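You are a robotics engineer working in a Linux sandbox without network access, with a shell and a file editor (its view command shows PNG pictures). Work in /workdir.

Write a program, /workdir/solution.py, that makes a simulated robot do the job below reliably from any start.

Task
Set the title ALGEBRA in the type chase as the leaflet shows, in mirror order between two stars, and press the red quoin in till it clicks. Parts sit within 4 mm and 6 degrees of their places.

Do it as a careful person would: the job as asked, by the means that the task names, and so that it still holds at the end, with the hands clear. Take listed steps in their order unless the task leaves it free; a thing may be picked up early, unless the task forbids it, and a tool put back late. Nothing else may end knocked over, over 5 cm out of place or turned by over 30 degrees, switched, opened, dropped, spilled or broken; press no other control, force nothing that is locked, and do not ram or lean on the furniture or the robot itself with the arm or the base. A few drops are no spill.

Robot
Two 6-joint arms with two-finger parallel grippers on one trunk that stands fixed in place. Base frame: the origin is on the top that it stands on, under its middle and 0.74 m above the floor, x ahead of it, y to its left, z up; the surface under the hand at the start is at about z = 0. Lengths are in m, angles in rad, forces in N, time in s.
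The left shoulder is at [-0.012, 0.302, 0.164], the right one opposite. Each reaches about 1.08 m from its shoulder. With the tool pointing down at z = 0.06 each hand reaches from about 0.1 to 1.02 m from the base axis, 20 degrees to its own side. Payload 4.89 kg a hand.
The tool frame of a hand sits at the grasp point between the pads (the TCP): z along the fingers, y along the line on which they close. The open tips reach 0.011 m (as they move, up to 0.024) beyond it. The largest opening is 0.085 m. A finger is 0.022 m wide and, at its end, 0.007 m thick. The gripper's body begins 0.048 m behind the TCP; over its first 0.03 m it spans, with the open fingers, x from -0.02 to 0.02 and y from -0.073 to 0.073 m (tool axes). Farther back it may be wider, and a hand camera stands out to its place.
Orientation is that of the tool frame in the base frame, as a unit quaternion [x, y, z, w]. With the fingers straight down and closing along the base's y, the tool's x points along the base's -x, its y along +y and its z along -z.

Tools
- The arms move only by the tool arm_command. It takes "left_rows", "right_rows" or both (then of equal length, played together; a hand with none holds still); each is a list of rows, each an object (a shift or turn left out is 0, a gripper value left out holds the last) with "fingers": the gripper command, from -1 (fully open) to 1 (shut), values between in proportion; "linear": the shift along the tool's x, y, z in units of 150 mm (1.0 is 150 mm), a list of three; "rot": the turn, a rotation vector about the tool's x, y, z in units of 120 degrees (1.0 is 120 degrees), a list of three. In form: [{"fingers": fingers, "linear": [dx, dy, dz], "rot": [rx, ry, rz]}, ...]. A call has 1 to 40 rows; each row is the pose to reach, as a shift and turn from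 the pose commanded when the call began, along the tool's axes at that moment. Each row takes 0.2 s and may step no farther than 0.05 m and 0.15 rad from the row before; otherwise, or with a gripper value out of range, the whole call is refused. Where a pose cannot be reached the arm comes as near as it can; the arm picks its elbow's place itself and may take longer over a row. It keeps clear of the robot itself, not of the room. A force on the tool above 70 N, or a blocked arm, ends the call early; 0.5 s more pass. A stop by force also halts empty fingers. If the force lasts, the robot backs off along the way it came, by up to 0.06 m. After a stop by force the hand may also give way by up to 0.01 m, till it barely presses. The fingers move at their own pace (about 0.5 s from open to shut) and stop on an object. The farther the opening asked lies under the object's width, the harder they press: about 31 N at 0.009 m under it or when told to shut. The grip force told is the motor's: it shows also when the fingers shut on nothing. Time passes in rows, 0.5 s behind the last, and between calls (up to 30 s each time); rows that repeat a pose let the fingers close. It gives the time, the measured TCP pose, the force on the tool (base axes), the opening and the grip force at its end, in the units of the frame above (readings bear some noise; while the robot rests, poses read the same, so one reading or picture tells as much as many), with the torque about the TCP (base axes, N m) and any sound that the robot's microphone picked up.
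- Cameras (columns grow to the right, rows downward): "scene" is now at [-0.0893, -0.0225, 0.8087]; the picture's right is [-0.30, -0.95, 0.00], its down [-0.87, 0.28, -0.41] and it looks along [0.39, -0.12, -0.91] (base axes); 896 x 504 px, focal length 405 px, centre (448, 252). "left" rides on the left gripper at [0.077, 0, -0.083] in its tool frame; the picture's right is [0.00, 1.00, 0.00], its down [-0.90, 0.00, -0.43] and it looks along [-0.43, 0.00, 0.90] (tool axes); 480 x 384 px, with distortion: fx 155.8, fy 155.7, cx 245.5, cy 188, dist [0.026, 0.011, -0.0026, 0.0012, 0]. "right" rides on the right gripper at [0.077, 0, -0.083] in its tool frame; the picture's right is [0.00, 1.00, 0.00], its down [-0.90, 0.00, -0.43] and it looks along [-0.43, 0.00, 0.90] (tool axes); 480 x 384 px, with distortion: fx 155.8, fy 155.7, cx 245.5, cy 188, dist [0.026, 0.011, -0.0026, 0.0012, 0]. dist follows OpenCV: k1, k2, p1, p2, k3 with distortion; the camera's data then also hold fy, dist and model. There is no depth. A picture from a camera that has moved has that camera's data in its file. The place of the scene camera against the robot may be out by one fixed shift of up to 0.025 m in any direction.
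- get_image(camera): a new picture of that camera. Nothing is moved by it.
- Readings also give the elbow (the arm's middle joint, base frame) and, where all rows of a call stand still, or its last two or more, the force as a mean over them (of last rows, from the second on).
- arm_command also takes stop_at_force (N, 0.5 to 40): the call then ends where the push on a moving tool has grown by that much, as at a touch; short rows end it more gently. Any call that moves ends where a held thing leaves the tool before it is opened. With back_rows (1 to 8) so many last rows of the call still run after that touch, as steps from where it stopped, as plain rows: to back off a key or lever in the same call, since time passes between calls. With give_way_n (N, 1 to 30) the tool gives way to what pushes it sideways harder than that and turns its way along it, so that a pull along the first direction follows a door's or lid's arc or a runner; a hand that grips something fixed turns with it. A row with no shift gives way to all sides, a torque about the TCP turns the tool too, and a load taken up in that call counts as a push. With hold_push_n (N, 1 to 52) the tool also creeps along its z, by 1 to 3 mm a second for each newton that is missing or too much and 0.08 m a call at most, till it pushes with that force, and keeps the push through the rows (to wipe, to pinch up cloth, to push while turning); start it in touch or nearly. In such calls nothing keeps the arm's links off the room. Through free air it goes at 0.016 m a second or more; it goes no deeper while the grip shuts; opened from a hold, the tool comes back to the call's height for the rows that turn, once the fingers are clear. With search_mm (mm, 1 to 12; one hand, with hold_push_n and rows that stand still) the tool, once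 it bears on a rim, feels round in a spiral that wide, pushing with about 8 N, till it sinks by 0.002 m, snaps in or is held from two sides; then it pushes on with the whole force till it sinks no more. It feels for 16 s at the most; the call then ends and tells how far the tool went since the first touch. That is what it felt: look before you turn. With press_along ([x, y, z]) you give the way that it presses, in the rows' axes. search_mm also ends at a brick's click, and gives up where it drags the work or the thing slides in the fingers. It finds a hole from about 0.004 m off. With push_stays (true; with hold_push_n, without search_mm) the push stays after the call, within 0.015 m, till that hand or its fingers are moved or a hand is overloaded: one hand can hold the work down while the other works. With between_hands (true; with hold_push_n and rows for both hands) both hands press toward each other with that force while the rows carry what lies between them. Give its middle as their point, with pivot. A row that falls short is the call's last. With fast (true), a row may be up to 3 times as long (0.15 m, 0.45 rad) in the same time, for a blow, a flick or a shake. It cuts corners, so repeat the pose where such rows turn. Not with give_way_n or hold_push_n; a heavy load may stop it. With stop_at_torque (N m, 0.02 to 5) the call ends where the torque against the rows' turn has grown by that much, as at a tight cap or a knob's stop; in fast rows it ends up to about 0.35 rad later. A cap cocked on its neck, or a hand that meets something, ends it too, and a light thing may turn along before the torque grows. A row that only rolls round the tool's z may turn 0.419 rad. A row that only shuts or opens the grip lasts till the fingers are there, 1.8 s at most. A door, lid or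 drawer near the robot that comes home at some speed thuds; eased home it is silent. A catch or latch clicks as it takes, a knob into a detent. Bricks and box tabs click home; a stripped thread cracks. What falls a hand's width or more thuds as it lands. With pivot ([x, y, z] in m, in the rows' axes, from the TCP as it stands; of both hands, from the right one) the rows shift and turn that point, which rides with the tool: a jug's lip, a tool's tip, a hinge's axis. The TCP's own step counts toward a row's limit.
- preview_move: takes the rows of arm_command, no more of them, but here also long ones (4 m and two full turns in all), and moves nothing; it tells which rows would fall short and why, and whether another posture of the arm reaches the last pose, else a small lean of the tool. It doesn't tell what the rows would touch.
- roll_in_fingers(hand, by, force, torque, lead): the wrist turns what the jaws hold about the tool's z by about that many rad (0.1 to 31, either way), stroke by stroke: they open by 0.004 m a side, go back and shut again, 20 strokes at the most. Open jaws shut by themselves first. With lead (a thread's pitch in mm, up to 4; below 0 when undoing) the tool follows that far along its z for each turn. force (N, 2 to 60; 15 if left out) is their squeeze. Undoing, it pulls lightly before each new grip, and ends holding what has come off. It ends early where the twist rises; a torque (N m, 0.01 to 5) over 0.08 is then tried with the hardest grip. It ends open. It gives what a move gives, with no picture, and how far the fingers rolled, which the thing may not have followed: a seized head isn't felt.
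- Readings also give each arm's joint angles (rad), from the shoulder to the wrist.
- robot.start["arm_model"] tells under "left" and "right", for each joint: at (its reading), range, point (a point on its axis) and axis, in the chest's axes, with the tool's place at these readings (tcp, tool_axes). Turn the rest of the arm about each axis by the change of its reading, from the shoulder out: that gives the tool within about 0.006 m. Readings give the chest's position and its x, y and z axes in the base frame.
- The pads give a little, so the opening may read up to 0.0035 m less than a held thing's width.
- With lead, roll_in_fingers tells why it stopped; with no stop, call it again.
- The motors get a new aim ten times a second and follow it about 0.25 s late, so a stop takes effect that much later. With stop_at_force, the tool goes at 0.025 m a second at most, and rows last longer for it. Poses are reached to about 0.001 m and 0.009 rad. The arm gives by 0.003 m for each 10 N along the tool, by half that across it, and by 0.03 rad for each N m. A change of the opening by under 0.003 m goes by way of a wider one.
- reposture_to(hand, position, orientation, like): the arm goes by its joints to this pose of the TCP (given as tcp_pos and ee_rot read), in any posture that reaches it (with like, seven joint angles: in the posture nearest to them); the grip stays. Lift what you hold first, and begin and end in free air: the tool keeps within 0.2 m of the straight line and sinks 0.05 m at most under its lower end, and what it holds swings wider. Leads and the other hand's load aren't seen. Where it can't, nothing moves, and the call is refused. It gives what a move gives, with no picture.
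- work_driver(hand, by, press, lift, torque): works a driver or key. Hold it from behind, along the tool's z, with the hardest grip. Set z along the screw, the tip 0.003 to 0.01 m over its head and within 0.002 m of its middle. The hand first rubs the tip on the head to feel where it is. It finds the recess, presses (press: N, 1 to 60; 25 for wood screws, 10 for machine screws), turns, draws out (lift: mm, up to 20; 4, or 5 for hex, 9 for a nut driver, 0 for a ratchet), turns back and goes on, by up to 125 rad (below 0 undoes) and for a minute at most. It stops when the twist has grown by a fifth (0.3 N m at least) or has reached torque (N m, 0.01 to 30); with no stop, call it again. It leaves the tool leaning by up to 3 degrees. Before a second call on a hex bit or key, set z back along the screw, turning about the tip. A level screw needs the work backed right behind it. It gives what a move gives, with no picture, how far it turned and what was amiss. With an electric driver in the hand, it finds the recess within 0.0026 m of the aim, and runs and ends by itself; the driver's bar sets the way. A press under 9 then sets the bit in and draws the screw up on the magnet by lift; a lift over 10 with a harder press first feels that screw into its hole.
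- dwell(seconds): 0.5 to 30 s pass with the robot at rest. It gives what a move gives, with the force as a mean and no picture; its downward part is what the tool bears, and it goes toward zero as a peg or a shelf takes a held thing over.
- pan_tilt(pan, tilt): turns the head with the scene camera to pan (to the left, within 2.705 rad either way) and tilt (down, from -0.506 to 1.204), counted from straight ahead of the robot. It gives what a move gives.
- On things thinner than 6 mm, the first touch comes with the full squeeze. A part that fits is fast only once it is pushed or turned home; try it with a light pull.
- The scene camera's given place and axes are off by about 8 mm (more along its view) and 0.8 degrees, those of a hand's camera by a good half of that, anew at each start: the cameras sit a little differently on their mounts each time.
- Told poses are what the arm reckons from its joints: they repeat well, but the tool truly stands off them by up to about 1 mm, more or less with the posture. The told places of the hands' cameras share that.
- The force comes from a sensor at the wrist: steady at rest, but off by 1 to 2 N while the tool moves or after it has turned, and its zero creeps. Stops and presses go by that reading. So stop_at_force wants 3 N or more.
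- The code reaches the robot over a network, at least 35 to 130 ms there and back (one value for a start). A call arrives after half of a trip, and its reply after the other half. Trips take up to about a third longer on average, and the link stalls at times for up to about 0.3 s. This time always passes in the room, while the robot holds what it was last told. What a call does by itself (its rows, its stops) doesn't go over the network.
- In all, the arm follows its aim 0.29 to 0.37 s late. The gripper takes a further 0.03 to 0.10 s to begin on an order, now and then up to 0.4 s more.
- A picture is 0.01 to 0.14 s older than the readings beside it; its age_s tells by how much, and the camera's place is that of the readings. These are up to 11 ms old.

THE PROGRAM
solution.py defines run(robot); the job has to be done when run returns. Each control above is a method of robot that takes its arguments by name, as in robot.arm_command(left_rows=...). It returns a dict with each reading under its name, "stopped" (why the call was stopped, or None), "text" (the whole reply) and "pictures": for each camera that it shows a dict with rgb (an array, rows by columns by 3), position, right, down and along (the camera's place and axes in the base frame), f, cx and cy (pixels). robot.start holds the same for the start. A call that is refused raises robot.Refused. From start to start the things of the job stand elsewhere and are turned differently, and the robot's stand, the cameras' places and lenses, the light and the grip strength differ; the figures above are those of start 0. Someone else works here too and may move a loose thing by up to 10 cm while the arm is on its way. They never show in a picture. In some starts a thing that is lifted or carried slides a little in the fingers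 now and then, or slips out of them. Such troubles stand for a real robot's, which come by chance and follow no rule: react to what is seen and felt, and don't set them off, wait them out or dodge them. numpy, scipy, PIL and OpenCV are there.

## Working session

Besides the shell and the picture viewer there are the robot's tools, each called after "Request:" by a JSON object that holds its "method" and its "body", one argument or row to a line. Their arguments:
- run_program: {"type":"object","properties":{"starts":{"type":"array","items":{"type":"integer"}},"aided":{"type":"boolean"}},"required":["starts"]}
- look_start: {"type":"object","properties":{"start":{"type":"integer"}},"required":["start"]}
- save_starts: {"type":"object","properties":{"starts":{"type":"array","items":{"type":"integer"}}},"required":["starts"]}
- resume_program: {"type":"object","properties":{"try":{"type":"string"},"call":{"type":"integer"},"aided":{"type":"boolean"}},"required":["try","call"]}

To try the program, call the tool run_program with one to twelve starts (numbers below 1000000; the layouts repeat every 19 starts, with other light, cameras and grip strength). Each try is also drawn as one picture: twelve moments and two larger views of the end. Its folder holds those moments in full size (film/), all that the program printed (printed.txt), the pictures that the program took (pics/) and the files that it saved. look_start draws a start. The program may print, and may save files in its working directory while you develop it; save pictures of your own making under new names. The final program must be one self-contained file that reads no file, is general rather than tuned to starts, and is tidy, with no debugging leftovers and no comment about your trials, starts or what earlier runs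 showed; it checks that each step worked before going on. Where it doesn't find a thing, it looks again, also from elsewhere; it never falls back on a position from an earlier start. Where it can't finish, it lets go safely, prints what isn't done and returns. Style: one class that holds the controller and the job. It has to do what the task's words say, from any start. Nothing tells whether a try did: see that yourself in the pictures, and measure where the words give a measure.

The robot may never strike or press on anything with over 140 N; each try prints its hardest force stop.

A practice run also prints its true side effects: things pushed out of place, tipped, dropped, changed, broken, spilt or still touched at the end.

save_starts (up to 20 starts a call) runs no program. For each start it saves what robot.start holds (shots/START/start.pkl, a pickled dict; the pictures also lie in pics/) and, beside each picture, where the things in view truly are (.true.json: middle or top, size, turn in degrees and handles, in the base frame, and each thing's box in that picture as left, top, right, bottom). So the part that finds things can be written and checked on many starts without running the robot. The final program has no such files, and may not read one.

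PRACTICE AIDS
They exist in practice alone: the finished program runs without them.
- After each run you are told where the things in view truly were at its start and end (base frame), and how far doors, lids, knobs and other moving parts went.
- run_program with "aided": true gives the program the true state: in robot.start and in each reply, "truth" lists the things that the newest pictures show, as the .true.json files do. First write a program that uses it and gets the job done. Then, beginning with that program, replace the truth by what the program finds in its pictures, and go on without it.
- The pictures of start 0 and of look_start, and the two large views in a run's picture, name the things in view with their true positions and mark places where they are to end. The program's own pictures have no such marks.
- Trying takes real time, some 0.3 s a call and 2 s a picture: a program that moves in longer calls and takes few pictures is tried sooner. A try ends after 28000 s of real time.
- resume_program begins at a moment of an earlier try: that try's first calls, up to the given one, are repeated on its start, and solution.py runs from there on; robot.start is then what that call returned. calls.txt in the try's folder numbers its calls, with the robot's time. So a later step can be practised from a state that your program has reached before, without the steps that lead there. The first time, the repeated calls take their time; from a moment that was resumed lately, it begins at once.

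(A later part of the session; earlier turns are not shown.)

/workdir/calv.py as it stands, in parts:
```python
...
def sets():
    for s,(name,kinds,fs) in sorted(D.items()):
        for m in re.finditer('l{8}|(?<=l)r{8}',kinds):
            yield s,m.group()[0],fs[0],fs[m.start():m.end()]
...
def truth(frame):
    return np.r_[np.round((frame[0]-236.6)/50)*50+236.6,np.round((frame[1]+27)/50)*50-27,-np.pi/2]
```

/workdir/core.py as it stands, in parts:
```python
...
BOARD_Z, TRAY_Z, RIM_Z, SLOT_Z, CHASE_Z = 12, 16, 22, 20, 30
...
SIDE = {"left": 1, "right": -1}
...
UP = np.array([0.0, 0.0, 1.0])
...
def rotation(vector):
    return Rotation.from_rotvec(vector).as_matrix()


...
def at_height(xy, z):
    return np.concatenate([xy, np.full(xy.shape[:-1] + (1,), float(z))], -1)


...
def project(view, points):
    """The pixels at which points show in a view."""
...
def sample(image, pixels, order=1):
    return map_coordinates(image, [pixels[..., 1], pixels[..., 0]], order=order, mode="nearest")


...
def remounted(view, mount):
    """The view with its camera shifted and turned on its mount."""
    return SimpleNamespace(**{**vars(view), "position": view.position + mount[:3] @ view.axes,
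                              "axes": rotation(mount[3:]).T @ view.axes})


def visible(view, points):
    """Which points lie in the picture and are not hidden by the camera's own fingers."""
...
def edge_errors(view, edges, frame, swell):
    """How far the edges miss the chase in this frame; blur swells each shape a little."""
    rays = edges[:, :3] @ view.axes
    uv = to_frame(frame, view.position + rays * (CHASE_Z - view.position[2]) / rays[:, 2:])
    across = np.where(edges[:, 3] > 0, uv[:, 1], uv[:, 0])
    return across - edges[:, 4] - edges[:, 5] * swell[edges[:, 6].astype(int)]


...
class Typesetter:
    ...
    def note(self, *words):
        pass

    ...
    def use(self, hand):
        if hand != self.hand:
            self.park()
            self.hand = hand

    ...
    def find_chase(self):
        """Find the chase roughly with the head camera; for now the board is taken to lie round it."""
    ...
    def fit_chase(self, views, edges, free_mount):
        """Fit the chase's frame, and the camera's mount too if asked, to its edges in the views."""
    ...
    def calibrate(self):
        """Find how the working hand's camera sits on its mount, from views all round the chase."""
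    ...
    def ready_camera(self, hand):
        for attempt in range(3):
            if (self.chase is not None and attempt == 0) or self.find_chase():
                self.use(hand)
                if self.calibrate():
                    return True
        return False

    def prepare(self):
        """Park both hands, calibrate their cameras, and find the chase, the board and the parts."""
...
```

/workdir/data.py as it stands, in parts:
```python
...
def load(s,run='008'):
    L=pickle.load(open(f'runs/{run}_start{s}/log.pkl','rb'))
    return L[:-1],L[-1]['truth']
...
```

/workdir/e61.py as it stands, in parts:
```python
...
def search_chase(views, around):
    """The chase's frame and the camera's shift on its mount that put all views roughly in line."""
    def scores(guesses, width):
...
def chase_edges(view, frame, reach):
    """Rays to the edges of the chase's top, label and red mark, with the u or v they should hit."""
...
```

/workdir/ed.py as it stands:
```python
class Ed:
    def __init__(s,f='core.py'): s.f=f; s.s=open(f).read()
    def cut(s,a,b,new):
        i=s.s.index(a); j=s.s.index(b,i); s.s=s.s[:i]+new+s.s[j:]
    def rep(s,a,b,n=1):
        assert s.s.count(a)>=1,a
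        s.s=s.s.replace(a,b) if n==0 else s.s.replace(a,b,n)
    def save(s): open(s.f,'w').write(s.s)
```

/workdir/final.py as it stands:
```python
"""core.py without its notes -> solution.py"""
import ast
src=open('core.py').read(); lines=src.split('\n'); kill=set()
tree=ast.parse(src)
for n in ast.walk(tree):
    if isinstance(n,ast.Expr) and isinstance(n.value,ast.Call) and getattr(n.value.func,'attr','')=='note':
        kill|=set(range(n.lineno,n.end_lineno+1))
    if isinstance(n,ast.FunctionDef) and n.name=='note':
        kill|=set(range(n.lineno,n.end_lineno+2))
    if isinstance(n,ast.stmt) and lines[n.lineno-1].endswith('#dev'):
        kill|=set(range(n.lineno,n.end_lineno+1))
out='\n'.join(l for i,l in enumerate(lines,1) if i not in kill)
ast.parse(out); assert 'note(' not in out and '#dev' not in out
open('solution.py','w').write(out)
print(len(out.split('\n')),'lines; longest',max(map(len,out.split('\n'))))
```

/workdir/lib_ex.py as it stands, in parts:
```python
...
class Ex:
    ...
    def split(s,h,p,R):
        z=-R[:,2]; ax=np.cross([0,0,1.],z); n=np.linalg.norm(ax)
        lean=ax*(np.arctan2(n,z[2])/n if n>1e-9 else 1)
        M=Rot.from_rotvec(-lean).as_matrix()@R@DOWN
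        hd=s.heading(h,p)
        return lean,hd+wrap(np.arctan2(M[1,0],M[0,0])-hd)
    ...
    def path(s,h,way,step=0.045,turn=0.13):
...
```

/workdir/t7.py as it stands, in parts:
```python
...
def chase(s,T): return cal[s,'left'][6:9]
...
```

```bash
cd /workdir && python3 e61.py && cat > e62.py <<'EOF'
from ed import Ed
e=Ed()
e.cut('    def scores(guesses, width):','    random, guesses = np.random','''    def scores(guesses, width):
        turns, middles, total = rotation(guesses[:, 2:3] * UP), at_height(guesses[:, :2], CHASE_Z), 0
        for view in views:
            for image, uv, _ in chase_probes(view, around, np.array([-width, width])):
                points = np.inner(uv[len(uv) // 6::len(uv) // 3 + 1], turns[..., :2]) + middles
                points -= guesses[:, 3:] @ view.axes
                inner, outer = np.moveaxis(sample(image, project(view, points), order=0), 1, 0)
                total += (np.tanh(inner - outer) * visible(view, points).all(1)).mean(0)
        return total

''')
e.cut('    def fit_chase(self, views, edges, free_mount):','    def calibrate(self):','''    def fit_chase(self, views, frame, mount=None):
        """Refine the chase's frame, and the camera's mount if one is given, by the edges in the views."""
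        x = start = np.r_[frame, np.zeros(3), np.zeros(6) if mount is None else mount]
        scale = np.r_[1, 1, 0.005, 1, 1, 1, 1, 1, 1, 0.005, 0.005, 0.005]
        weight = np.r_[0.02, 0.02, 0.2, 1, 1, 1, np.full(6, 100 if mount is None else 0.01)]
        for reach in (4, 2.5, 1.5) if mount is None else (8, 4, 2.5, 1.5):
            edges = [chase_edges(remounted(view, x[6:]), x[:3], reach) for view in views]

            def errors(x):
                misses = [edge_errors(remounted(view, x[6:]), found, x[:3], x[3:6])
                          for view, found in zip(views, edges)]
                return np.concatenate(misses + [(x - start) / scale * weight])

            result = least_squares(errors, x, x_scale=scale, loss="cauchy", f_scale=reach / 6)
            x = result.x
        return x, int((abs(result.fun[:-12]) < 0.4).sum()), len(result.fun) - 12

''')
e.cut('        turns = self.chase[2] + np.radians(np.arange(-4, 5))\n','        self.note("calibrate"','''        x, good, count = self.fit_chase(views, *search_chase(views, self.chase))
''')
e.rep('self.fit_chase([view], None, False)','self.fit_chase([view], self.chase)')
e.save()
EOF
python3 e62.py && cat > c3.py <<'EOF'
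from calv import *
from core import *
import sys,time
part=int(sys.argv[1]); out={}; old={**pickle.load(open('c1_0.pkl','rb')),**pickle.load(open('c1_1.pkl','rb'))}
for i,(s,h,f0,fs) in enumerate(sets()):
    if i%2!=part: continue
    views=[view(f) for f in fs]; t0=time.process_time()
    ro=old[i][2]; fr,m=search_chase(views,ro); t1=time.process_time()
    x,good,count=t.fit_chase(views,fr,m); tr=truth(x[:3]); out[i]=x
    print(i,s,h,'coarse',((fr-x[:3])*[1,1,57.3]).round(1),(m-x[6:])[:3].round(1),'fit',((x[:3]-tr)*[1,1,57.3]).round(1),'mount',x[6:9].round(1),np.degrees(x[9:]).round(1),good,count,f'{t1-t0:.1f}+{time.process_time()-t1:.1f}s',flush=True)
pickle.dump(out,open(f'c3_{part}.pkl','wb'))
EOF
export OMP_NUM_THREADS=1 OPENBLAS_NUM_THREADS=1; (python3 c3.py 0 > o1 & python3 c3.py 1 > o2; wait); cat o1 o2 | sort -n | sed 's/  */ /g'
```

```text
0 0 l coarse [0. 0.3 0.3] [-0.8 2. -0.2] fit [ 0. -0.7 0.1] mount [ 3.4 0.3 10. ] [-0.6 -0.4 -0.1] 954 1058 1.7+1.4s
1 0 r coarse [ 0.4 0.4 -0.7] [0.1 1.6 0.5] fit [ 0.7 -0. -0. ] mount [ 2.4 1.6 -5.3] [-0.5 0. -0.5] 930 1094 2.1+1.6s
2 1 l coarse [-0.2 -0.2 -0.5] [ 0.7 0.1 -0.5] fit [ 1.3 0.8 -0.1] mount [ 4.9 -1. -2.2] [-0.1 0.3 -0.2] 974 1121 1.9+1.6s
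3 1 r coarse [-0.3 -0.5 0.1] [ 0.1 -0.8 -0.1] fit [-0.9 1.3 0.1] mount [-2.2 1.1 0.7] [0.1 0.1 0.1] 857 1027 1.6+1.4s
4 2 l coarse [-0. 0.7 -0.2] [-0.3 0.4 0.1] fit [ 1.1 -0.4 0. ] mount [-1.3 -0.4 -0.9] [-0.2 -0.2 -0.3] 918 1077 2.0+1.8s
5 2 r coarse [ 0.3 0.7 -0.4] [-0.4 -0.5 0.1] fit [0.6 0.8 0.1] mount [ 2.5 -3.5 -0.1] [ 0.3 -0.2 -0.1] 859 1032 1.6+1.3s
6 3 l coarse [-0.2 -0.4 0. ] [0.5 0.8 0.1] fit [-0.1 0.7 0. ] mount [ 1.7 -1.5 2.7] [-0.3 0.2 -0. ] 922 1038 1.6+1.3s
7 3 r coarse [-0.4 -0.6 0.7] [-0.8 -0. 0.1] fit [-0.9 -0.1 0.1] mount [-0.7 1.1 3.1] [-0.1 -0.3 0.5] 903 1043 1.7+1.4s
8 4 l coarse [0. 0. 0.4] [-0.2 1. 0.1] fit [-0.8 -0.4 -0.1] mount [-2.2 0.4 -2.7] [-0.3 -0.1 0.2] 934 1079 1.6+1.4s
9 4 r coarse [0.1 0. 0.1] [-1.2 -0.6 -0.3] fit [0.7 0.2 0.1] mount [ 0.2 2.9 -4. ] [ 0.1 -0.4 0.1] 894 1080 1.5+1.4s
10 5 l coarse [-0.1 0.1 0.4] [-1.7 0.1 0.4] fit [0.2 1.1 0.1] mount [ 2.7 -1.3 -5.4] [-0. -0.5 0. ] 731 920 1.6+1.3s
11 5 r coarse [ 0.6 0.3 -0.1] [ 1. -0.1 1.4] fit [-0.9 0.1 -0.1] mount [-2.9 5.5 9.1] [0. 0.3 0.2] 925 1077 1.7+1.4s
12 6 l coarse [ 0.4 0.3 -0.9] [1.6 0.8 1.1] fit [ 1.4 -0.1 -0. ] mount [ 2.2 0.6 -6.1] [-0.3 0.5 -0.3] 824 961 1.6+1.5s
13 6 r coarse [ 0.1 0.8 -0. ] [-1. 0.4 0.4] fit [ 0.3 0.9 -0.1] mount [ 2.1 -0.5 1. ] [-0. -0.5 -0.4] 818 1004 1.7+1.4s
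14 7 l coarse [ 0. 0.1 -0.4] [1.9 0.6 0. ] fit [-0.4 -0.9 0.1] mount [ 2.3 4.3 -3.7] [-0.2 0.6 -0. ] 842 988 1.6+1.3s
15 7 r coarse [-0.2 0.1 0.6] [ 0.9 -0.6 -0.3] fit [ 1.3 -0.4 -0.1] mount [-1.8 7.9 10.9] [0.2 0.3 0.5] 861 1034 1.6+1.4s
16 8 l coarse [-0.4 -0.1 0.4] [-0. 0.1 -1. ] fit [-0.7 0.7 0.2] mount [-2.9 -1.1 -9.3] [0.1 0. 0.1] 920 1037 1.6+1.4s
17 8 r coarse [-0.5 0. -0.1] [ 0.7 0.3 -0.2] fit [ 0.5 0.3 -0.1] mount [0.5 1.3 3.2] [-0.3 0.2 -0.1] 860 1049 1.6+1.3s
18 9 l coarse [0.3 0.2 0.1] [0.1 1.7 0.6] fit [ 0.4 -1. 0. ] mount [-2.8 1.8 -5.1] [-0.5 -0.1 0. ] 864 1009 1.6+1.3s
19 9 r coarse [ 0.6 0. -0.1] [-1.3 1.5 -0. ] fit [ 0.8 0.2 -0. ] mount [ 5. 2. -9.8] [-0.4 -0.4 0.1] 862 1018 1.9+1.3s
20 10 l coarse [ 0.5 0.6 -0.4] [-0.7 0.4 0.6] fit [ 0.6 -1.2 0.1] mount [ 3.3 -4.5 -3.2] [-0. -0.2 -0.4] 710 929 1.6+1.4s
21 10 r coarse [-0.2 0.1 -0.3] [0.7 0.7 0.1] fit [ 1.4 -0.5 0.2] mount [-0.6 -0.6 1.6] [-0.3 0.2 -0.4] 858 1034 1.6+1.3s
22 11 l coarse [0. 0.4 0.1] [-0.8 0.1 1. ] fit [-0.4 -0.8 -0.1] mount [ 0.1 -1.3 -0. ] [-0.1 -0.3 -0.2] 802 1023 1.6+1.4s
23 11 r coarse [-0. 0. -0.4] [0.8 0.6 0.2] fit [ 1.7 -0.2 0.1] mount [ 5.1 -0. -3.1] [-0.3 0.3 -0.1] 802 1015 1.6+1.5s
24 12 l coarse [-0.2 0.2 0.2] [-0.6 -0.9 -0.5] fit [-0. -1.2 -0.1] mount [ 3.7 4.9 -0.9] [ 0.3 -0.3 0.2] 872 1018 1.6+1.4s
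25 12 r coarse [ 0.4 -0. -0.1] [ 0.7 -0.1 0.1] fit [ 0.5 -0.2 0. ] mount [ -1.4 -2.7 -11.1] [ 0.2 0.2 -0.1] 946 1091 1.6+1.3s
26 13 l coarse [-0.1 -0.5 0.1] [-0. -2.1 -0.2] fit [0.7 1. 0.1] mount [-2.1 -0.6 8.8] [ 0.6 -0.1 0.4] 946 1076 1.7+1.4s
27 13 r coarse [ 0.5 -0.3 0.4] [0.2 1.3 1.3] fit [ 0.2 0.2 -0.1] mount [ 2.2 -0.2 7.7] [-0.5 0.1 0.1] 931 1074 1.8+1.5s
28 14 l coarse [-0.1 -0.5 0.4] [-0.1 -0.1 -0.2] fit [-0.1 0.5 -0.1] mount [-1.9 0.7 3.9] [ 0. -0.2 0.3] 977 1102 1.6+1.5s
29 14 r coarse [0.2 0. 0.3] [-0.1 -0.4 0.2] fit [-0.5 0.3 0.1] mount [-0.3 0.1 -3.4] [ 0.1 -0. 0.2] 865 1073 1.6+1.4s
30 15 l coarse [-0.7 0.5 -0.2] [-1. -0. -0.4] fit [-0.2 0.3 0.2] mount [-3.9 4.8 2.4] [-0.1 -0.3 -0.4] 800 958 1.6+1.4s
31 15 r coarse [-0.4 -0.6 0.3] [0.6 1.1 1. ] fit [-0. 0.5 -0.2] mount [-5.1 2. -3.6] [-0.5 0.2 0.3] 849 1026 1.7+1.3s
32 16 l coarse [ 0.5 0.4 -0.2] [-0.3 1.9 1.5] fit [-0.6 -0.7 0.1] mount [ 3. -1.3 4.7] [-0.7 0.1 -0.2] 763 938 1.6+1.4s
33 16 r coarse [-0.2 -0.1 -0. ] [ 0.9 -0.1 -0.4] fit [ 1.1 -0.2 0. ] mount [ 3.9 2.4 -6.5] [0. 0.2 0. ] 908 1080 1.6+1.3s
34 17 l coarse [-0.5 0.6 -0.4] [ 0.5 0.3 -0.5] fit [-0.6 -0.1 0.1] mount [ 4. -2.7 5.9] [-0.2 0.1 -0.5] 857 1020 1.6+1.3s
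35 17 r coarse [-0.1 -0.5 -0.4] [ 0.7 -0.9 -0.4] fit [ 0.4 -0.6 0.1] mount [ 1.2 4.6 -0.9] [ 0.3 0.4 -0.3] 850 998 1.7+1.3s
36 18 l coarse [ 0.1 0.5 -0.1] [ 0.4 -0.7 0.6] fit [ 1.1 0. -0. ] mount [-1.9 -0.2 -4.6] [ 0.2 0.1 -0.2] 1014 1178 1.6+1.4s
37 18 r coarse [ 0.1 -0.1 -0.6] [ 0.4 -0.3 -0.5] fit [0.6 0.8 0.1] mount [-3.3 1.2 7.4] [ 0.2 0.1 -0.4] 958 1095 1.6+1.3s
38 1008 l coarse [ 0.3 0.5 -0.8] [-1. 1.2 0.7] fit [ 1.6 0.2 -0.1] mount [ 2.1 -2.3 -11. ] [-0.3 -0.3 -0.4] 897 1040 1.6+1.3s
39 1008 r coarse [ 0.2 0.6 -0.5] [ 0.2 0.8 -0.1] fit [0.8 0.1 0.2] mount [ 3.9 -1.5 -0.5] [-0.2 -0. -0.2] 975 1172 1.6+1.3s
40 2121 l coarse [ 0. -0.1 0.8] [-0.6 -0.5 -0.5] fit [ 1.1 1. -0. ] mount [-3.1 -1.3 5.3] [ 0.2 -0.4 0.8] 977 1144 2.0+1.7s
41 2121 r coarse [-0.5 -0.2 0.7] [ 0.6 -0.2 0. ] fit [0.3 0.4 0.2] mount [-1.1 2. -7.3] [-0.1 0.1 0.4] 792 995 1.6+1.3s
42 3054 l coarse [ 0.2 0.3 -0.2] [0.5 0.3 0.7] fit [0.3 0. 0.2] mount [-1.6 -4.4 -6.8] [-0. 0.1 -0.1] 946 1113 1.6+1.3s
43 3054 r coarse [-0.3 -0.2 0.1] [-0.3 0.2 -0.2] fit [ 0.8 0.4 -0. ] mount [ 2.3 -1.7 -1.4] [-0.2 -0.2 0.1] 1023 1200 1.6+1.3s
44 4235 l coarse [-0.1 0. -0.3] [-0.4 -0.6 0.5] fit [ 1.1 0.2 -0. ] mount [ 2.4 -0.1 -3.4] [ 0.2 0. -0.3] 782 942 1.6+1.3s
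45 4235 r coarse [ 0.4 -0.2 0.8] [-2.2 -0.8 -0.4] fit [ 1.4 0.4 -0.1] mount [-0.7 0.5 0.2] [ 0.3 -0.7 0.4] 896 1043 1.6+1.3s
46 5148 l coarse [ 0.2 0.4 -0.2] [0.2 1.7 0.5] fit [0. 1.1 0.1] mount [-0.7 -2. -5.6] [-0.5 -0.1 -0. ] 963 1096 1.5+1.3s
47 5148 r coarse [ 0.4 -0.1 -0.4] [ 0.6 -1. -0.3] fit [-0.6 0.4 -0.1] mount [ 3.7 2.1 -5.3] [ 0.4 0.3 -0.4] 874 1037 1.6+1.4s
48 6272 l coarse [0.1 0.4 0.2] [-0.8 -1.6 -0.3] fit [0.2 0.3 0.1] mount [-1.4 2.5 3.2] [ 0.6 -0.3 -0. ] 905 1032 1.6+1.4s
49 6272 r coarse [-0.2 0.3 0.3] [ 1. -0.2 0.6] fit [-0.4 -0.2 0.1] mount [ 1.2 1.1 -0. ] [-0. 0.2 0.2] 852 1019 1.6+1.4s
50 7600 l coarse [ 0.1 0.6 -0.9] [0.9 0.3 0.3] fit [-0.3 -0. 0.2] mount [-2.4 -1.8 -8.1] [-0.1 0.4 -0.7] 891 1028 1.8+1.3s
51 7600 r coarse [ 0. -0.2 0.4] [0.2 1.1 1.1] fit [ 0.1 -0.3 0. ] mount [-0.6 2.2 -7.5] [-0.4 -0.1 0.3] 946 1106 1.7+1.4s
52 8553 l coarse [0.1 0.4 0.1] [0.7 1.1 0.2] fit [ 1.5 -0.7 0.1] mount [-0.3 1.1 7.8] [-0.3 0.3 -0.2] 818 1037 1.6+1.4s
53 8553 l coarse [ 0.4 0.5 -0.5] [1.1 0.8 0.2] fit [ 1.4 -0.6 0. ] mount [-0.3 1.2 7.7] [-0.3 0.3 -0.1] 851 1037 1.6+1.3s
54 8553 r coarse [-0. -0.3 -0.1] [2.1 0.5 0.3] fit [0.8 0.7 0.1] mount [-6.6 -0.7 1.7] [-0.2 0.7 0.1] 955 1127 1.6+1.4s
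55 9504 l coarse [ 0.1 0.2 -0.1] [-0.2 0.4 -0.2] fit [ 0.6 -0.2 0. ] mount [-2. -5.6 4.3] [-0.1 -0. -0.5] 916 1063 1.8+1.3s
56 9504 r coarse [ 0.5 -0.1 0. ] [ 0.9 -1.1 -0.2] fit [-0.3 0.4 0.1] mount [-2. 2.2 2.8] [0.3 0.2 0.3] 851 976 1.6+1.4s
57 11405 l coarse [ 0.1 -0.2 -0.1] [1.2 0.8 0. ] fit [ 0.3 -0.4 0.1] mount [-1.2 -1.2 0.4] [-0.2 0.4 -0.1] 943 1081 1.6+1.3s
58 11405 r coarse [ 0.3 0.1 -0.1] [1.2 0.5 0.8] fit [ 0.6 -1.1 0. ] mount [-7.8 -3.9 -3.5] [-0.1 0.4 -0.2] 764 946 1.6+1.3s
59 13306 l coarse [ 0.1 -0.3 -0.2] [ 2.6 0.2 -0.3] fit [ 0.2 -0.5 0.1] mount [-0.4 1. 4.1] [-0.1 0.8 0.3] 943 1055 1.6+1.3s
60 13306 r coarse [ 0.4 -0.2 -0.2] [ 1.3 -0.7 1.2] fit [ 1. -0.5 -0.1] mount [-1.5 4.5 -7.5] [ 0.1 0.4 -0. ] 791 1036 1.7+1.4s
61 15207 l coarse [-0.1 -0.6 -0.1] [ 1.2 -0.4 -0.6] fit [ 0.8 -0.6 -0.1] mount [ 3.9 4.3 -7.2] [ 0.1 0.4 -0. ] 903 1008 1.6+1.3s
62 15207 r coarse [-0.5 -0.6 0.2] [-0.9 -2. -1. ] fit [ 0.4 1.2 -0. ] mount [ 1.4 1.8 -3.6] [ 0.6 -0.2 -0.1] 849 1000 1.6+1.3s
63 17108 l coarse [-0. -0.1 -0.4] [ 0.8 -0.3 -0. ] fit [ 0.5 -0.9 0.2] mount [ 0.2 3.9 -1.9] [-0. 0.3 0.1] 756 901 1.6+1.3s
64 17108 r coarse [ 0. 0.2 -0.4] [0.2 0.8 0.7] fit [0.8 0.4 0.2] mount [ 7.2 1.1 -0. ] [-0.2 0. -0.4] 965 1103 1.5+1.7s
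65 19009 l coarse [0.3 0.1 0.8] [-0.4 1.6 0.7] fit [0.4 0.8 0.1] mount [-1. -2. 2.2] [-0.6 -0.3 0.6] 839 1026 1.6+1.4s
66 19009 r coarse [-0.1 0.2 0.4] [-0.1 0.5 -0. ] fit [-0. -0.1 -0.2] mount [2.8 4.2 6.3] [-0.1 -0.2 0.5] 724 908 2.4+1.7s
67 20910 l coarse [-0.4 0.3 -0. ] [-0.9 0.4 -0.3] fit [ 0.2 -0.8 -0. ] mount [ 0.3 1.2 -5. ] [-0.2 -0.2 -0.2] 652 781 1.6+1.4s
68 20910 r coarse [ 0.2 -0.1 0.1] [0.7 0.6 0.7] fit [ 1.3 -0. -0.1] mount [-0.2 1.2 2.1] [-0.4 0.1 0.4] 900 1047 2.2+1.7s
69 22811 l coarse [ 0.1 -0.3 0.3] [-0.6 0.4 -0.4] fit [-0.3 0.4 0.1] mount [-0.5 -2.3 8.3] [-0.1 -0.4 0.3] 976 1117 1.6+1.3s
70 22811 r coarse [-0. 0.3 0.4] [-1.1 1.4 0. ] fit [ 0.5 -0.1 0.1] mount [-2.6 -5.9 -1.4] [-0.4 -0.5 0.1] 837 1034 2.2+1.7s
71 26615 l coarse [ 0.4 0. -0.5] [1.6 1.6 0.2] fit [-1.4 0.2 0.1] mount [ 3.7 0.7 14.4] [-0.4 0.5 -0. ] 901 1041 1.6+1.3s
72 26615 l coarse [ 0.1 0.4 -0.4] [ 1.5 -0. 0.3] fit [-1.4 0. 0.3] mount [ 3.5 1. 14.4] [-0.3 0.5 -0.2] 843 1039 2.2+1.5s
73 26615 l coarse [ 0.4 0.1 -0.5] [1.3 1.2 0.5] fit [-1.6 0. 0.3] mount [ 3.7 0.4 14.1] [-0.4 0.4 -0.2] 927 1057 1.6+1.3s
74 26615 r coarse [-0. -0.5 0. ] [-0.4 -0.1 -0.4] fit [-0.5 -0.5 0. ] mount [ -3. 0.1 -11.8] [-0. -0. -0.3] 897 1037 2.2+1.7s
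75 28516 l coarse [-0.3 0.6 0.4] [1.3 0.1 0.8] fit [0.8 0.1 0. ] mount [-3.1 1.2 -5.2] [-0.2 0.3 -0.1] 882 1014 1.6+1.3s
76 28516 r coarse [ 0.2 -0.3 0.4] [-0.7 0.3 0.8] fit [-0.2 -0.3 -0.1] mount [ 1.5 -1.3 -1. ] [-0.3 -0.2 0.3] 905 1082 2.2+1.7s
```

```bash
cd /workdir && cat > e63.py <<'EOF'
from ed import Ed
e=Ed()
e.rep('def search_chase(views, around):','def search_chase(views, around, random):')
e.rep('    random, guesses = np.random.default_rng(0), np.r_[around, np.zeros(3)][None]','    guesses = np.r_[around, np.zeros(3)][None]')
e.rep('search_chase(views, self.chase))','search_chase(views, self.chase, self.random))')
e.rep('if good < max(200, 0.7 * count):','if good < max(60 * len(views), 0.7 * count):')
e.cut('    def ready_camera(self, hand):','    def prepare(self):','''    def ready_cameras(self):
        """Calibrate the hands' cameras in turn till both agree on where the chase lies."""
        before = None
        for hand in list(SIDE) * 4:
            if before is None and not self.find_chase():
                continue
            self.use(hand)
            if not self.calibrate():
                before = None
            elif before is not None and np.linalg.norm((self.chase - before) * [1, 1, 200]) < 5:
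                return True
            else:
                before = self.chase
        return False

''')
e.rep('if not all(self.ready_camera(hand) for hand in SIDE):','if not self.ready_cameras():')
e.save()
EOF
python3 e63.py && cat > c4.py <<'EOF'
from calv import *
from core import *
import sys,time
part=int(sys.argv[1]); X={**pickle.load(open('c3_0.pkl','rb')),**pickle.load(open('c3_1.pkl','rb'))}
rng=np.random.default_rng(part+int(sys.argv[2])); bad=n=0
for i,(s,h,f0,fs) in enumerate(sets()):
    if i%2!=part: continue
    true=[remounted(view(f),X[i][6:]) for f in fs]
    for k in range(2):
        err=rng.normal(size=6)*[5.5,5.5,11,0.01,0.01,0.01]
        views=[remounted(v,-err) for v in true]
        off=rng.uniform(-1,1,3)*[35,35,np.radians(4)]
        fr,m=search_chase(views,X[i][:3]+off,rng); x,good,count=t.fit_chase(views,fr,m); n+=1
        d=np.r_[(x[:3]-X[i][:3])*[1,1,57.3],(x[6:]-err)[:3]]
        if abs(d).max()>0.8:
            bad+=1; print(i,s,h,'err',err[:3].round(0),'off',(off*[1,1,57.3]).round(0),'d',d.round(1),good,count,'ACCEPTED' if good>=max(480,0.7*count) else '',flush=True)
print('bad',bad,'of',n)
EOF
export OMP_NUM_THREADS=1 OPENBLAS_NUM_THREADS=1; (python3 c4.py 0 0 > o1 & python3 c4.py 1 0 > o2; wait); cat o1 o2 | sed 's/  */ /g'
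```

```text
bad 0 of 78
bad 0 of 76
```

```bash
cd /workdir && python3 - <<'EOF'
import glob,re,numpy as np
R=[];B=[];L=[];F=[]
for f in sorted(glob.glob('runs/0*/notes.txt')):
    if int(f[5:8])<14 or f[5:8]=='028': continue
    for l in open(f):
        m=re.search(r'\] (refind|board|leaflet|find chase) ([\d.]+) \[(.*)\]',l)
        if m:
            v=[float(m[2])]+list(map(float,m[3].split()))
            {'refind':R,'board':B,'leaflet':L,'find chase':F}[m[1]].append((f[5:-10],v))
np.set_printoptions(suppress=True,precision=2,linewidth=200)
a=np.array([v for _,v in R]); print('refind',len(a),'min score',a[:,0].min(),'max abs',abs(a[:,1:]).max(0))
print([(n,v) for n,v in R if np.linalg.norm(np.array(v[1:])*[1,1,1.745])>3])
a=np.array([v for _,v in B]); print('board',len(a),a[:,0].min(),np.sort(abs((a[:,1]-257+25)%50-25))[-5:],np.sort(abs((a[:,2]+27+25)%50-25))[-5:],a[:,3].min(),a[:,3].max())
a=np.array([v for _,v in L]); print('leaflet',len(a),np.sort(a[:,0])[:5],a[:,1:].min(0),a[:,1:].max(0))
a=np.array([v for _,v in F]); print('find',len(a),np.sort(a[:,0])[:5])
EOF
python3 final.py; python3 -c "import solution"; cp solution.py final_c.py; diff final_b.py final_c.py
```

```text
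refind 385 min score 0.73 max abs [ 3.09 15.    3.  ]
[('017_start15', [0.85, 3.0, -0.01, 0.0]), ('017_start15', [0.85, 3.0, -0.01, 0.0]), ('017_start16', [0.85, 3.0, 0.01, 0.0]), ('017_start16', [0.86, 3.0, 0.01, 0.0]), ('018_start7', [0.81, 3.0, -1.49, 0.0]), ('019_start15', [0.82, 2.98, -1.53, -1.0]), ('019_start9', [0.86, -0.02, 15.0, 0.0]), ('019_start9', [0.85, 1.5, 4.5, 0.0]), ('019_start9', [0.85, 1.5, -3.0, 0.0]), ('019_start9', [0.84, 1.49, 4.5, 0.0]), ('019_start9', [0.84, 0.01, 3.0, 0.0]), ('020_start13', [0.84, 1.5, -3.0, 0.0]), ('020_start13', [0.83, 1.5, -3.0, 0.0]), ('022_start1', [0.83, -0.02, 3.0, 0.0]), ('022_start14', [0.86, -3.03, -1.44, -1.0]), ('022_start17', [0.73, 1.42, 4.53, 1.0]), ('023_start12', [0.82, 1.42, -3.04, 0.0]), ('023_start12', [0.81, -3.09, -1.3, -3.0]), ('024_start1', [0.83, 3.0, -1.5, 0.0]), ('024_start1', [0.83, 3.0, -1.51, 0.0]), ('025_start16', [0.86, 3.01, -1.48, 0.0]), ('025_start4', [0.84, 1.51, 4.5, 0.0]), ('025_start4', [0.82, -0.01, -4.5, 0.0])]
board 34 0.7 [0.97 1.   1.   1.   2.07] [1.   1.4  1.4  1.4  1.57] -1.58 -1.57
leaflet 23 [0.89 0.91 0.92 0.92 0.92] [-69.94 174.72] [ 68.03 199.  ]
find 34 [0.63 0.64 0.64 0.65 0.66]
1494 lines; longest 110
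287,288c287,290
< def chase_edges(view, frame, reach):
<     """Rays to the edges of the chase's top, label and red mark, with the u or v they should hit."""
---
> def chase_probes(view, frame, offsets):
>     """For each edge of the chase's top, label and red mark: an image that darkens outwards over it,
>     lines of (u, v) that cross it, and its axis, place, outward sign and shape.
>     """
290c292
<     eye, offsets, rows = to_frame(frame, view.position), np.arange(-reach, reach + 0.01, 0.1), []
---
>     eye = to_frame(frame, view.position)
298,305c300,333
<             points = to_world(frame, uv if axis else uv[..., ::-1], CHASE_Z)
<             profile = sample(image, project(view, points), order=3)
<             drop = profile[:, :-8] - profile[:, 8:]
<             best = drop.argmax(1)
<             good = (best > 0) & (best < drop.shape[1] - 1) & (drop.max(1) > 0.16)
<             for i in np.flatnonzero(good & visible(view, points).all(1)):
<                 ray = view.axes @ (points[i, best[i] + 4] - view.position)
<                 rows.append([*ray, axis, place, out, shape])
---
>             yield image, uv if axis else uv[..., ::-1], (axis, place, out, shape)
> 
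> 
> def search_chase(views, around, random):
>     """The chase's frame and the camera's shift on its mount that put all views roughly in line."""
>     def scores(guesses, width):
>         turns, middles, total = rotation(guesses[:, 2:3] * UP), at_height(guesses[:, :2], CHASE_Z), 0
>         for view in views:
>             for image, uv, _ in chase_probes(view, around, np.array([-width, width])):
>                 points = np.inner(uv[len(uv) // 6::len(uv) // 3 + 1], turns[..., :2]) + middles
>                 points -= guesses[:, 3:] @ view.axes
>                 inner, outer = np.moveaxis(sample(image, project(view, points), order=0), 1, 0)
>                 total += (np.tanh(inner - outer) * visible(view, points).all(1)).mean(0)
>         return total
> 
>     guesses = np.r_[around, np.zeros(3)][None]
>     for spread, width in ((4, 6), (2, 5), (1.5, 4), (1, 4), (0.7, 3), (0.5, 2), (0.3, 1.5)):
>         guesses = np.repeat(guesses, 2000 // len(guesses), 0)
>         guesses += random.normal(size=guesses.shape) * [4.5, 4.5, 0.01, 1.5, 1.5, 2.5] * spread
>         guesses = guesses[np.argsort(-scores(guesses, width))[:40]]
>     return guesses[0, :3], np.r_[guesses[0, 3:], np.zeros(3)]
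> 
> 
> def chase_edges(view, frame, reach):
>     """Rays to the edges of the chase's top, label and red mark, with the u or v they should hit."""
>     rows = []
>     for image, uv, edge in chase_probes(view, frame, np.arange(-reach, reach + 0.01, 0.1)):
>         points = to_world(frame, uv, CHASE_Z)
>         profile = sample(image, project(view, points), order=3)
>         drop = profile[:, :-8] - profile[:, 8:]
>         best = drop.argmax(1)
>         good = (best > 0) & (best < drop.shape[1] - 1) & (drop.max(1) > 0.16)
>         for i in np.flatnonzero(good & visible(view, points).all(1)):
>             rows.append([*view.axes @ (points[i, best[i] + 4] - view.position), *edge])
707,709c735,737
<     def fit_chase(self, views, edges, free_mount):
<         """Fit the chase's frame, and the camera's mount too if asked, to its edges in the views."""
<         start = np.r_[self.chase, np.zeros(9)]
---
>     def fit_chase(self, views, frame, mount=None):
>         """Refine the chase's frame, and the camera's mount if one is given, by the edges in the views."""
>         x = start = np.r_[frame, np.zeros(3), np.zeros(6) if mount is None else mount]
711,714c739,741
<         weight = np.r_[0.02, 0.02, 0.2, 1, 1, 1, np.full(6, 0.01 if free_mount else 100)]
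<         x = start
<         for reach in (4, 2.5, 1.5):
<             edges = edges or [chase_edges(remounted(view, x[6:]), x[:3], reach) for view in views]
---
>         weight = np.r_[0.02, 0.02, 0.2, 1, 1, 1, np.full(6, 100 if mount is None else 0.01)]
>         for reach in (4, 2.5, 1.5) if mount is None else (8, 4, 2.5, 1.5):
>             edges = [chase_edges(remounted(view, x[6:]), x[:3], reach) for view in views]
722c749
<             x, edges = result.x, None
---
>             x = result.x
739,743c766,767
<         turns = self.chase[2] + np.radians(np.arange(-4, 5))
<         frames = [self.match_chase(view, self.chase, 40, turns, 1)[1] for view in views]
<         self.chase = np.median(frames, 0)
<         x, good, count = self.fit_chase(views, [chase_edges(*pair, 4) for pair in zip(views, frames)], True)
<         if good < max(200, 0.7 * count):
---
>         x, good, count = self.fit_chase(views, *search_chase(views, self.chase, self.random))
>         if good < max(60 * len(views), 0.7 * count):
751c775
<         x, good, count = self.fit_chase([view], None, False)
---
>         x, good, count = self.fit_chase([view], self.chase)
1395,1400c1419,1431
<     def ready_camera(self, hand):
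<         for attempt in range(3):
<             if (self.chase is not None and attempt == 0) or self.find_chase():
<                 self.use(hand)
<                 if self.calibrate():
<                     return True
---
>     def ready_cameras(self):
>         """Calibrate the hands' cameras in turn till both agree on where the chase lies."""
>         before = None
>         for hand in list(SIDE) * 4:
>             if before is None and not self.find_chase():
>                 continue
>             self.use(hand)
>             if not self.calibrate():
>                 before = None
>             elif before is not None and np.linalg.norm((self.chase - before) * [1, 1, 200]) < 5:
>                 return True
>             else:
>                 before = self.chase
1409c1440
<         if not all(self.ready_camera(hand) for hand in SIDE):
---
>         if not self.ready_cameras():
```

```bash
cd /workdir && cat > e64.py <<'EOF'
from ed import Ed
e=Ed()
e.rep('for reach in (4, 2.5, 1.5) if mount is None else (8, 4, 2.5, 1.5):','for reach in (8, 4, 2.5, 1.5) if len(views) > 1 else (4, 2.5, 1.5):')
e.save()
EOF
python3 e64.py; cat > c5.py <<'EOF'
from calv import *
from core import *
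import sys,glob,os
part=int(sys.argv[1]); X={**pickle.load(open('c3_0.pkl','rb')),**pickle.load(open('c3_1.pkl','rb'))}
M={}
for i,(s,h,f0,fs) in enumerate(sets()): M[s,h]=X[i]
rng=np.random.default_rng(part)
runs=[r for r in sorted(glob.glob('runs/02[1-57]_*'))][part::2]
for run in runs:
    s=int(run.split('start')[1])
    fs=sorted((f for f in glob.glob(run+'/pics/*.json') if not os.path.basename(f).startswith('000')),key=lambda f:int(os.path.basename(f).split('_')[0]))[:700]
    z=[abs(json.load(open(f))['position'][2]-0.283)<0.006 for f in fs]
    groups=[i for i in range(len(fs)-8) if all(z[i:i+8]) and not z[i-1]]
    for g in groups[:1]+groups[1:][-1:]:
        F=[f[:-5]+'.png' for f in fs[g:g+8]]
        views=[remounted(view(f),M[s,f.split('_')[-1][0]][6:]) for f in F]
        ref=(M[s,'l'][:3]+M[s,'r'][:3])/2
        off=rng.uniform(-1,1,3)*[5,6,np.radians(2.5)]
        x,good,count=t.fit_chase(views,ref+off)
        print(run[5:],g,(off*[1,1,57.3]).round(1),((x[:3]-ref)*[1,1,57.3]).round(1),good,count,flush=True)
EOF
export OMP_NUM_THREADS=1 OPENBLAS_NUM_THREADS=1; (python3 c5.py 0 > o1 2>&1 & python3 c5.py 1 > o2 2>&1; wait); cat o1 o2 | sed 's/  */ /g'
```

```text
021_start1008 17 [ 1.4 -2.8 -2.3] [-0.2 0.1 -0.1] 457 577
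021_start1008 211 [-4.8 3.8 2.1] [ 0.3 0.4 -0.2] 463 645
021_start3054 17 [1.1 2.8 0.2] [ 0.3 0.1 -0.1] 503 660
021_start5148 17 [ 4.4 3.8 -2.5] [ 0.4 -0.9 -0.1] 433 575
022_start1 17 [ 3.6 -5.6 1.1] [ 0.2 2.7 -0.4] 439 574
022_start1 414 [-3.2 4.4 0.2] [4.7 3.5 0.5] 433 554
022_start14 17 [-2. -0.9 -2.4] [ 0.1 0.8 -0.1] 373 528
022_start14 624 [-3.8 2. 0.7] [-3.2 0.7 -1.3] 435 549
023_start12 17 [ 1.2 -1.4 2.5] [-0.1 0.1 -0. ] 465 581
023_start12 690 [4.8 2.2 0.8] [-2.2 0.2 -0.8] 466 675
024_start1 17 [ 1.9 -1.3 -1.8] [ 0.3 0.8 -0.4] 376 575
024_start1 376 [ 2.2 0.3 -0.9] [ 0.5 1.2 -0.3] 384 547
024_start18 17 [-0.1 4.7 2.2] [ 0.3 0.2 -0.2] 495 652
024_start18 295 [-1.4 0.9 -0.9] [ 0.6 0.3 -0.1] 437 563
025_start16 17 [ 0.9 -1.9 -0.5] [ 0.2 -0.6 0.1] 414 521
025_start16 202 [ 3.9 -3.3 0.6] [ 0.8 -0.5 0.3] 457 644
025_start8 17 [-4.2 4. 1.4] [ 1.7 -0.5 0. ] 452 540
025_start8 352 [-2.6 4.5 -2.2] [ 2.8 -0.3 -0. ] 477 678
027_start13306 17 [-1.6 -4.2 -0.2] [ 1.2 -0.1 0. ] 421 538
027_start13306 116 [ 3. -3.2 -2.2] [0.2 1.4 0. ] 400 549
027_start17108 17 [-1. -3.6 -2. ] [ 0.1 -1.7 -0.2] 329 477
027_start20910 17 [ 0.8 -2.4 0.9] [0.3 0.4 0. ] 288 395
027_start20910 218 [-3. 5.3 -0.7] [ 0.2 0.4 -0. ] 362 471
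027_start26615 35 [-3.9 1.5 2.1] [ 1.4 -0.1 -0.2] 408 540
027_start26615 655 [-0.6 5.5 -0. ] [ 0.3 -0.2 -0.1] 407 567
027_start7600 17 [-0.7 1.4 2.5] [ 0.4 0.3 -0.1] 348 513
027_start9504 17 [ 4.5 -0.5 1.3] [ 0.2 1.2 -0.3] 409 520
027_start9504 61 [-0. 0.4 1.4] [ 0.1 1.1 -0.3] 447 591
021_start2121 17 [ 0.1 5.4 -1.8] [-0.3 0.3 -0.2] 395 532
021_start2121 102 [ 4.5 -2.3 -0.4] [ 1.4 0.8 -0.2] 410 542
021_start4235 17 [ 3.3 -1.1 0.2] [ 0.2 -0.3 0. ] 348 431
021_start6272 17 [-4.7 3. 0.2] [ 1.4 0.8 -0.2] 434 604
021_start6272 193 [-1.7 3.5 -1. ] [-0. 0.8 -0.3] 511 651
022_start12 17 [-0.5 -4.4 -0.5] [ 0. -0. 0.1] 405 542
022_start12 616 [-3. -2.9 1.3] [ 2. 0.4 -0.3] 477 604
022_start17 17 [-2.2 -0.2 2.4] [ 0.3 0.2 -0.2] 344 503
022_start17 335 [4.6 2.7 0.2] [ 2.2 -0.9 -0.1] 379 481
023_start14 17 [-2.2 -4.1 2.3] [ 0.2 1. -0.2] 372 526
023_start14 246 [ 0.2 -4.6 0.6] [-2.9 -1. -1.8] 421 569
024_start12 17 [2.8 1.4 2.1] [-0.1 -0. 0. ] 381 508
024_start12 219 [-4.6 0.3 -0.2] [-0.1 -0. 0.1] 462 610
025_start10 17 [-4.4 1.7 1.8] [-0.1 -0.1 -0. ] 431 644
025_start10 631 [ 0.9 -2.9 1.7] [-0.3 -0. -0. ] 406 581
025_start4 17 [0.1 0.1 1.3] [-0. -0.4 0.2] 374 549
025_start4 245 [-3.5 3.8 0.9] [-0.1 -0.5 -0. ] 417 667
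027_start11405 17 [ 2.9 -3.7 1.5] [ 2.1 0.7 -0.1] 325 454
027_start11405 76 [-3.1 -5. 1.8] [-0.3 0.6 -0.1] 465 600
027_start15207 17 [ 3.6 4.5 -0.1] [-1.2 0.3 -0. ] 331 499
027_start15207 83 [-2.3 -5.9 0.7] [0.2 0.3 0. ] 511 661
027_start19009 17 [ 2.2 4. -1.1] [ 2. 0.7 -0.2] 432 526
027_start19009 81 [-2.8 1.7 1.5] [ 4.4 0.2 -0.2] 395 511
027_start22811 17 [ 4.6 -4.2 -0.1] [ 1.2 -0.8 0.1] 360 466
027_start28516 17 [ 3.9 -0.9 0.4] [ 2.4 0.5 -0.2] 477 565
027_start28516 109 [-4.8 2.1 2.1] [ 2.4 0.4 -0.2] 466 551
027_start8553 17 [3.3 4.6 0.8] [-1.5 0.6 -0.2] 478 595
027_start8553 662 [-2.5 3.2 -1.4] [-1. 0.4 -0.2] 388 553
```

```bash
cd /workdir && python3 - <<'EOF'
from ed import Ed
e=Ed()
e.rep('for reach in (8, 4, 2.5, 1.5) if len(views) > 1 else (4, 2.5, 1.5):','for reach in (4, 2.5, 1.5) if mount is None else (8, 4, 2.5, 1.5):')
e.save()
EOF
python3 final.py; cmp solution.py final_c.py && echo same; cp core.py core_v7.py; python3 -m pyflakes solution.py 2>&1 | head; grep -n "match_chase" solution.py
```

```text
1494 lines; longest 110
same
python3.13: No module named pyflakes
719:    def match_chase(self, view, around, reach, turns, step):
728:            score, frame = self.match_chase(self.look("scene"), (300, 0), 240,
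```

Request:
{"method": "run_program", "body": {
  "starts": [8553,26615]
}}

```text
start 8553: the program ran to its end; ended at 931 s after 655 calls; force stops 0; side effects: none; picture: runs/029_start8553/film.png
truly, at the start (base frame, m): star ornament middle [0.339, -0.282, 0.024], turned 95.0 degrees; brass a letter middle [0.172, -0.034, 0.024], turned 18.0 degrees; brass r letter middle [0.34, -0.097, 0.024], turned -88.0 degrees; brass b letter middle [0.324, 0.003, 0.024], turned -108.0 degrees; brass e letter middle [0.13, -0.069, 0.024], turned -40.0 degrees; brass g letter middle [0.26, 0.351, 0.012], turned -14.0 degrees; brass l letter middle [0.312, 0.33, 0.007], turned 75.0 degrees; brass a letter middle [0.116, 0.2, 0.024], turned -29.0 degrees; star ornament middle [0.157, 0.069, 0.024], turned -30.0 degrees; quoin middle [0.242, -0.245, 0.033], turned -17.0 degrees; leaflet middle [0.527, -0.084, 0.133], turned -90.0 degrees; brass p letter middle [0.281, -0.197, 0.028], turned -92.0 degrees; brass f letter middle [0.213, 0.143, 0.028], turned -90.0 degrees; cream work board middle [0.257, -0.027, 0.011], turned -90.0 degrees
truly, at the end (base frame, m): star ornament middle [0.237, 0.047, 0.032], turned -90.0 degrees; brass a letter middle [0.237, 0.032, 0.032], turned -90.0 degrees; brass r letter middle [0.237, 0.014, 0.032], turned -90.0 degrees; brass b letter middle [0.237, -0.003, 0.032], turned -90.0 degrees; brass e letter middle [0.237, -0.018, 0.032], turned -90.0 degrees; brass g letter middle [0.237, -0.036, 0.032], turned -90.0 degrees; brass l letter middle [0.237, -0.052, 0.032], turned -90.0 degrees; brass a letter middle [0.237, -0.069, 0.032], turned -90.0 degrees; star ornament middle [0.237, -0.084,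 0.032], turned -90.0 degrees; quoin middle [0.237, -0.1, 0.037], turned -90.0 degrees; yellow duster middle [0.413, -0.693, 0.024], its own corners [[0.32, -0.665, 0.007], [0.354, -0.715, 0.006], [0.465, -0.772, 0.006], [0.42, -0.592, 0.016]], 25% lying open; brass p letter middle [0.281, -0.197, 0.028], turned -92.0 degrees; rag tray middle [0.287, -0.682, 0.007], turned -90.0 degrees
The line is set and the quoin has clicked.
Times that a part slipped out of the fingers: 2

start 26615: the program ran to its end; ended at 678 s after 443 calls; force stops 0; side effects: none; picture: runs/029_start26615/film.png
truly, at the start (base frame, m): star ornament middle [0.463, -0.117, 0.024], turned 39.0 degrees; brass a letter middle [0.26, -0.146, 0.024], turned -17.0 degrees; brass r letter middle [0.396, -0.384, 0.009], turned -95.0 degrees; brass b letter middle [0.277, 0.338, 0.008], turned 157.0 degrees; brass e letter middle [0.378, -0.261, 0.028], turned -143.0 degrees; brass g letter middle [0.474, 0.133, 0.024], turned -110.0 degrees; brass l letter middle [0.46, 0.0, 0.024], turned -130.0 degrees; brass a letter middle [0.451, 0.232, 0.024], turned 114.0 degrees; star ornament middle [0.257, 0.139, 0.024], turned -143.0 degrees; quoin middle [0.313, -0.252, 0.033], turned -90.0 degrees; leaflet middle [0.638, -0.011, 0.133], turned -88.0 degrees; type chase middle [0.337, -0.027, 0.021], turned -90.0 degrees; cream work board middle [0.357, -0.027, 0.011], turned -90.0 degrees; brass f letter middle [0.313, 0.143, 0.028], turned -90.0 degrees; brass p letter middle [0.381, -0.197, 0.028], turned -92.0 degrees
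truly, at the end (base frame, m): star ornament middle [0.337, 0.047, 0.032], turned -90.0 degrees; brass a letter middle [0.337, 0.032, 0.032], turned -90.0 degrees; brass r letter middle [0.337, 0.014, 0.032], turned -90.0 degrees; brass b letter middle [0.337, -0.003, 0.032], turned -90.0 degrees; brass e letter middle [0.337, -0.019, 0.032], turned -90.0 degrees; brass g letter middle [0.337, -0.036, 0.032], turned -90.0 degrees; brass l letter middle [0.336, -0.053, 0.032], turned -90.0 degrees; brass a letter middle [0.336, -0.069, 0.032], turned -90.0 degrees; star ornament middle [0.337, -0.084, 0.032], turned -90.0 degrees; quoin middle [0.337, -0.1, 0.037], turned 89.0 degrees; yellow duster middle [0.514, -0.693, 0.024], its own corners [[0.421, -0.665, 0.007], [0.455, -0.715, 0.006], [0.565, -0.771, 0.006], [0.52, -0.592, 0.016]], 25% lying open; brass p letter middle [0.381, -0.197, 0.028], turned -92.0 degrees; rag tray middle [0.387, -0.682, 0.007], turned -90.0 degrees; blue paste cloth middle [0.282, -0.67, 0.027], its own corners [[0.344, -0.67, 0.015], [0.302, -0.746, 0.006], [0.351, -0.704, 0.006], [0.242, -0.579, 0.001]], 20% lying open
The line is set and the quoin has clicked.
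```

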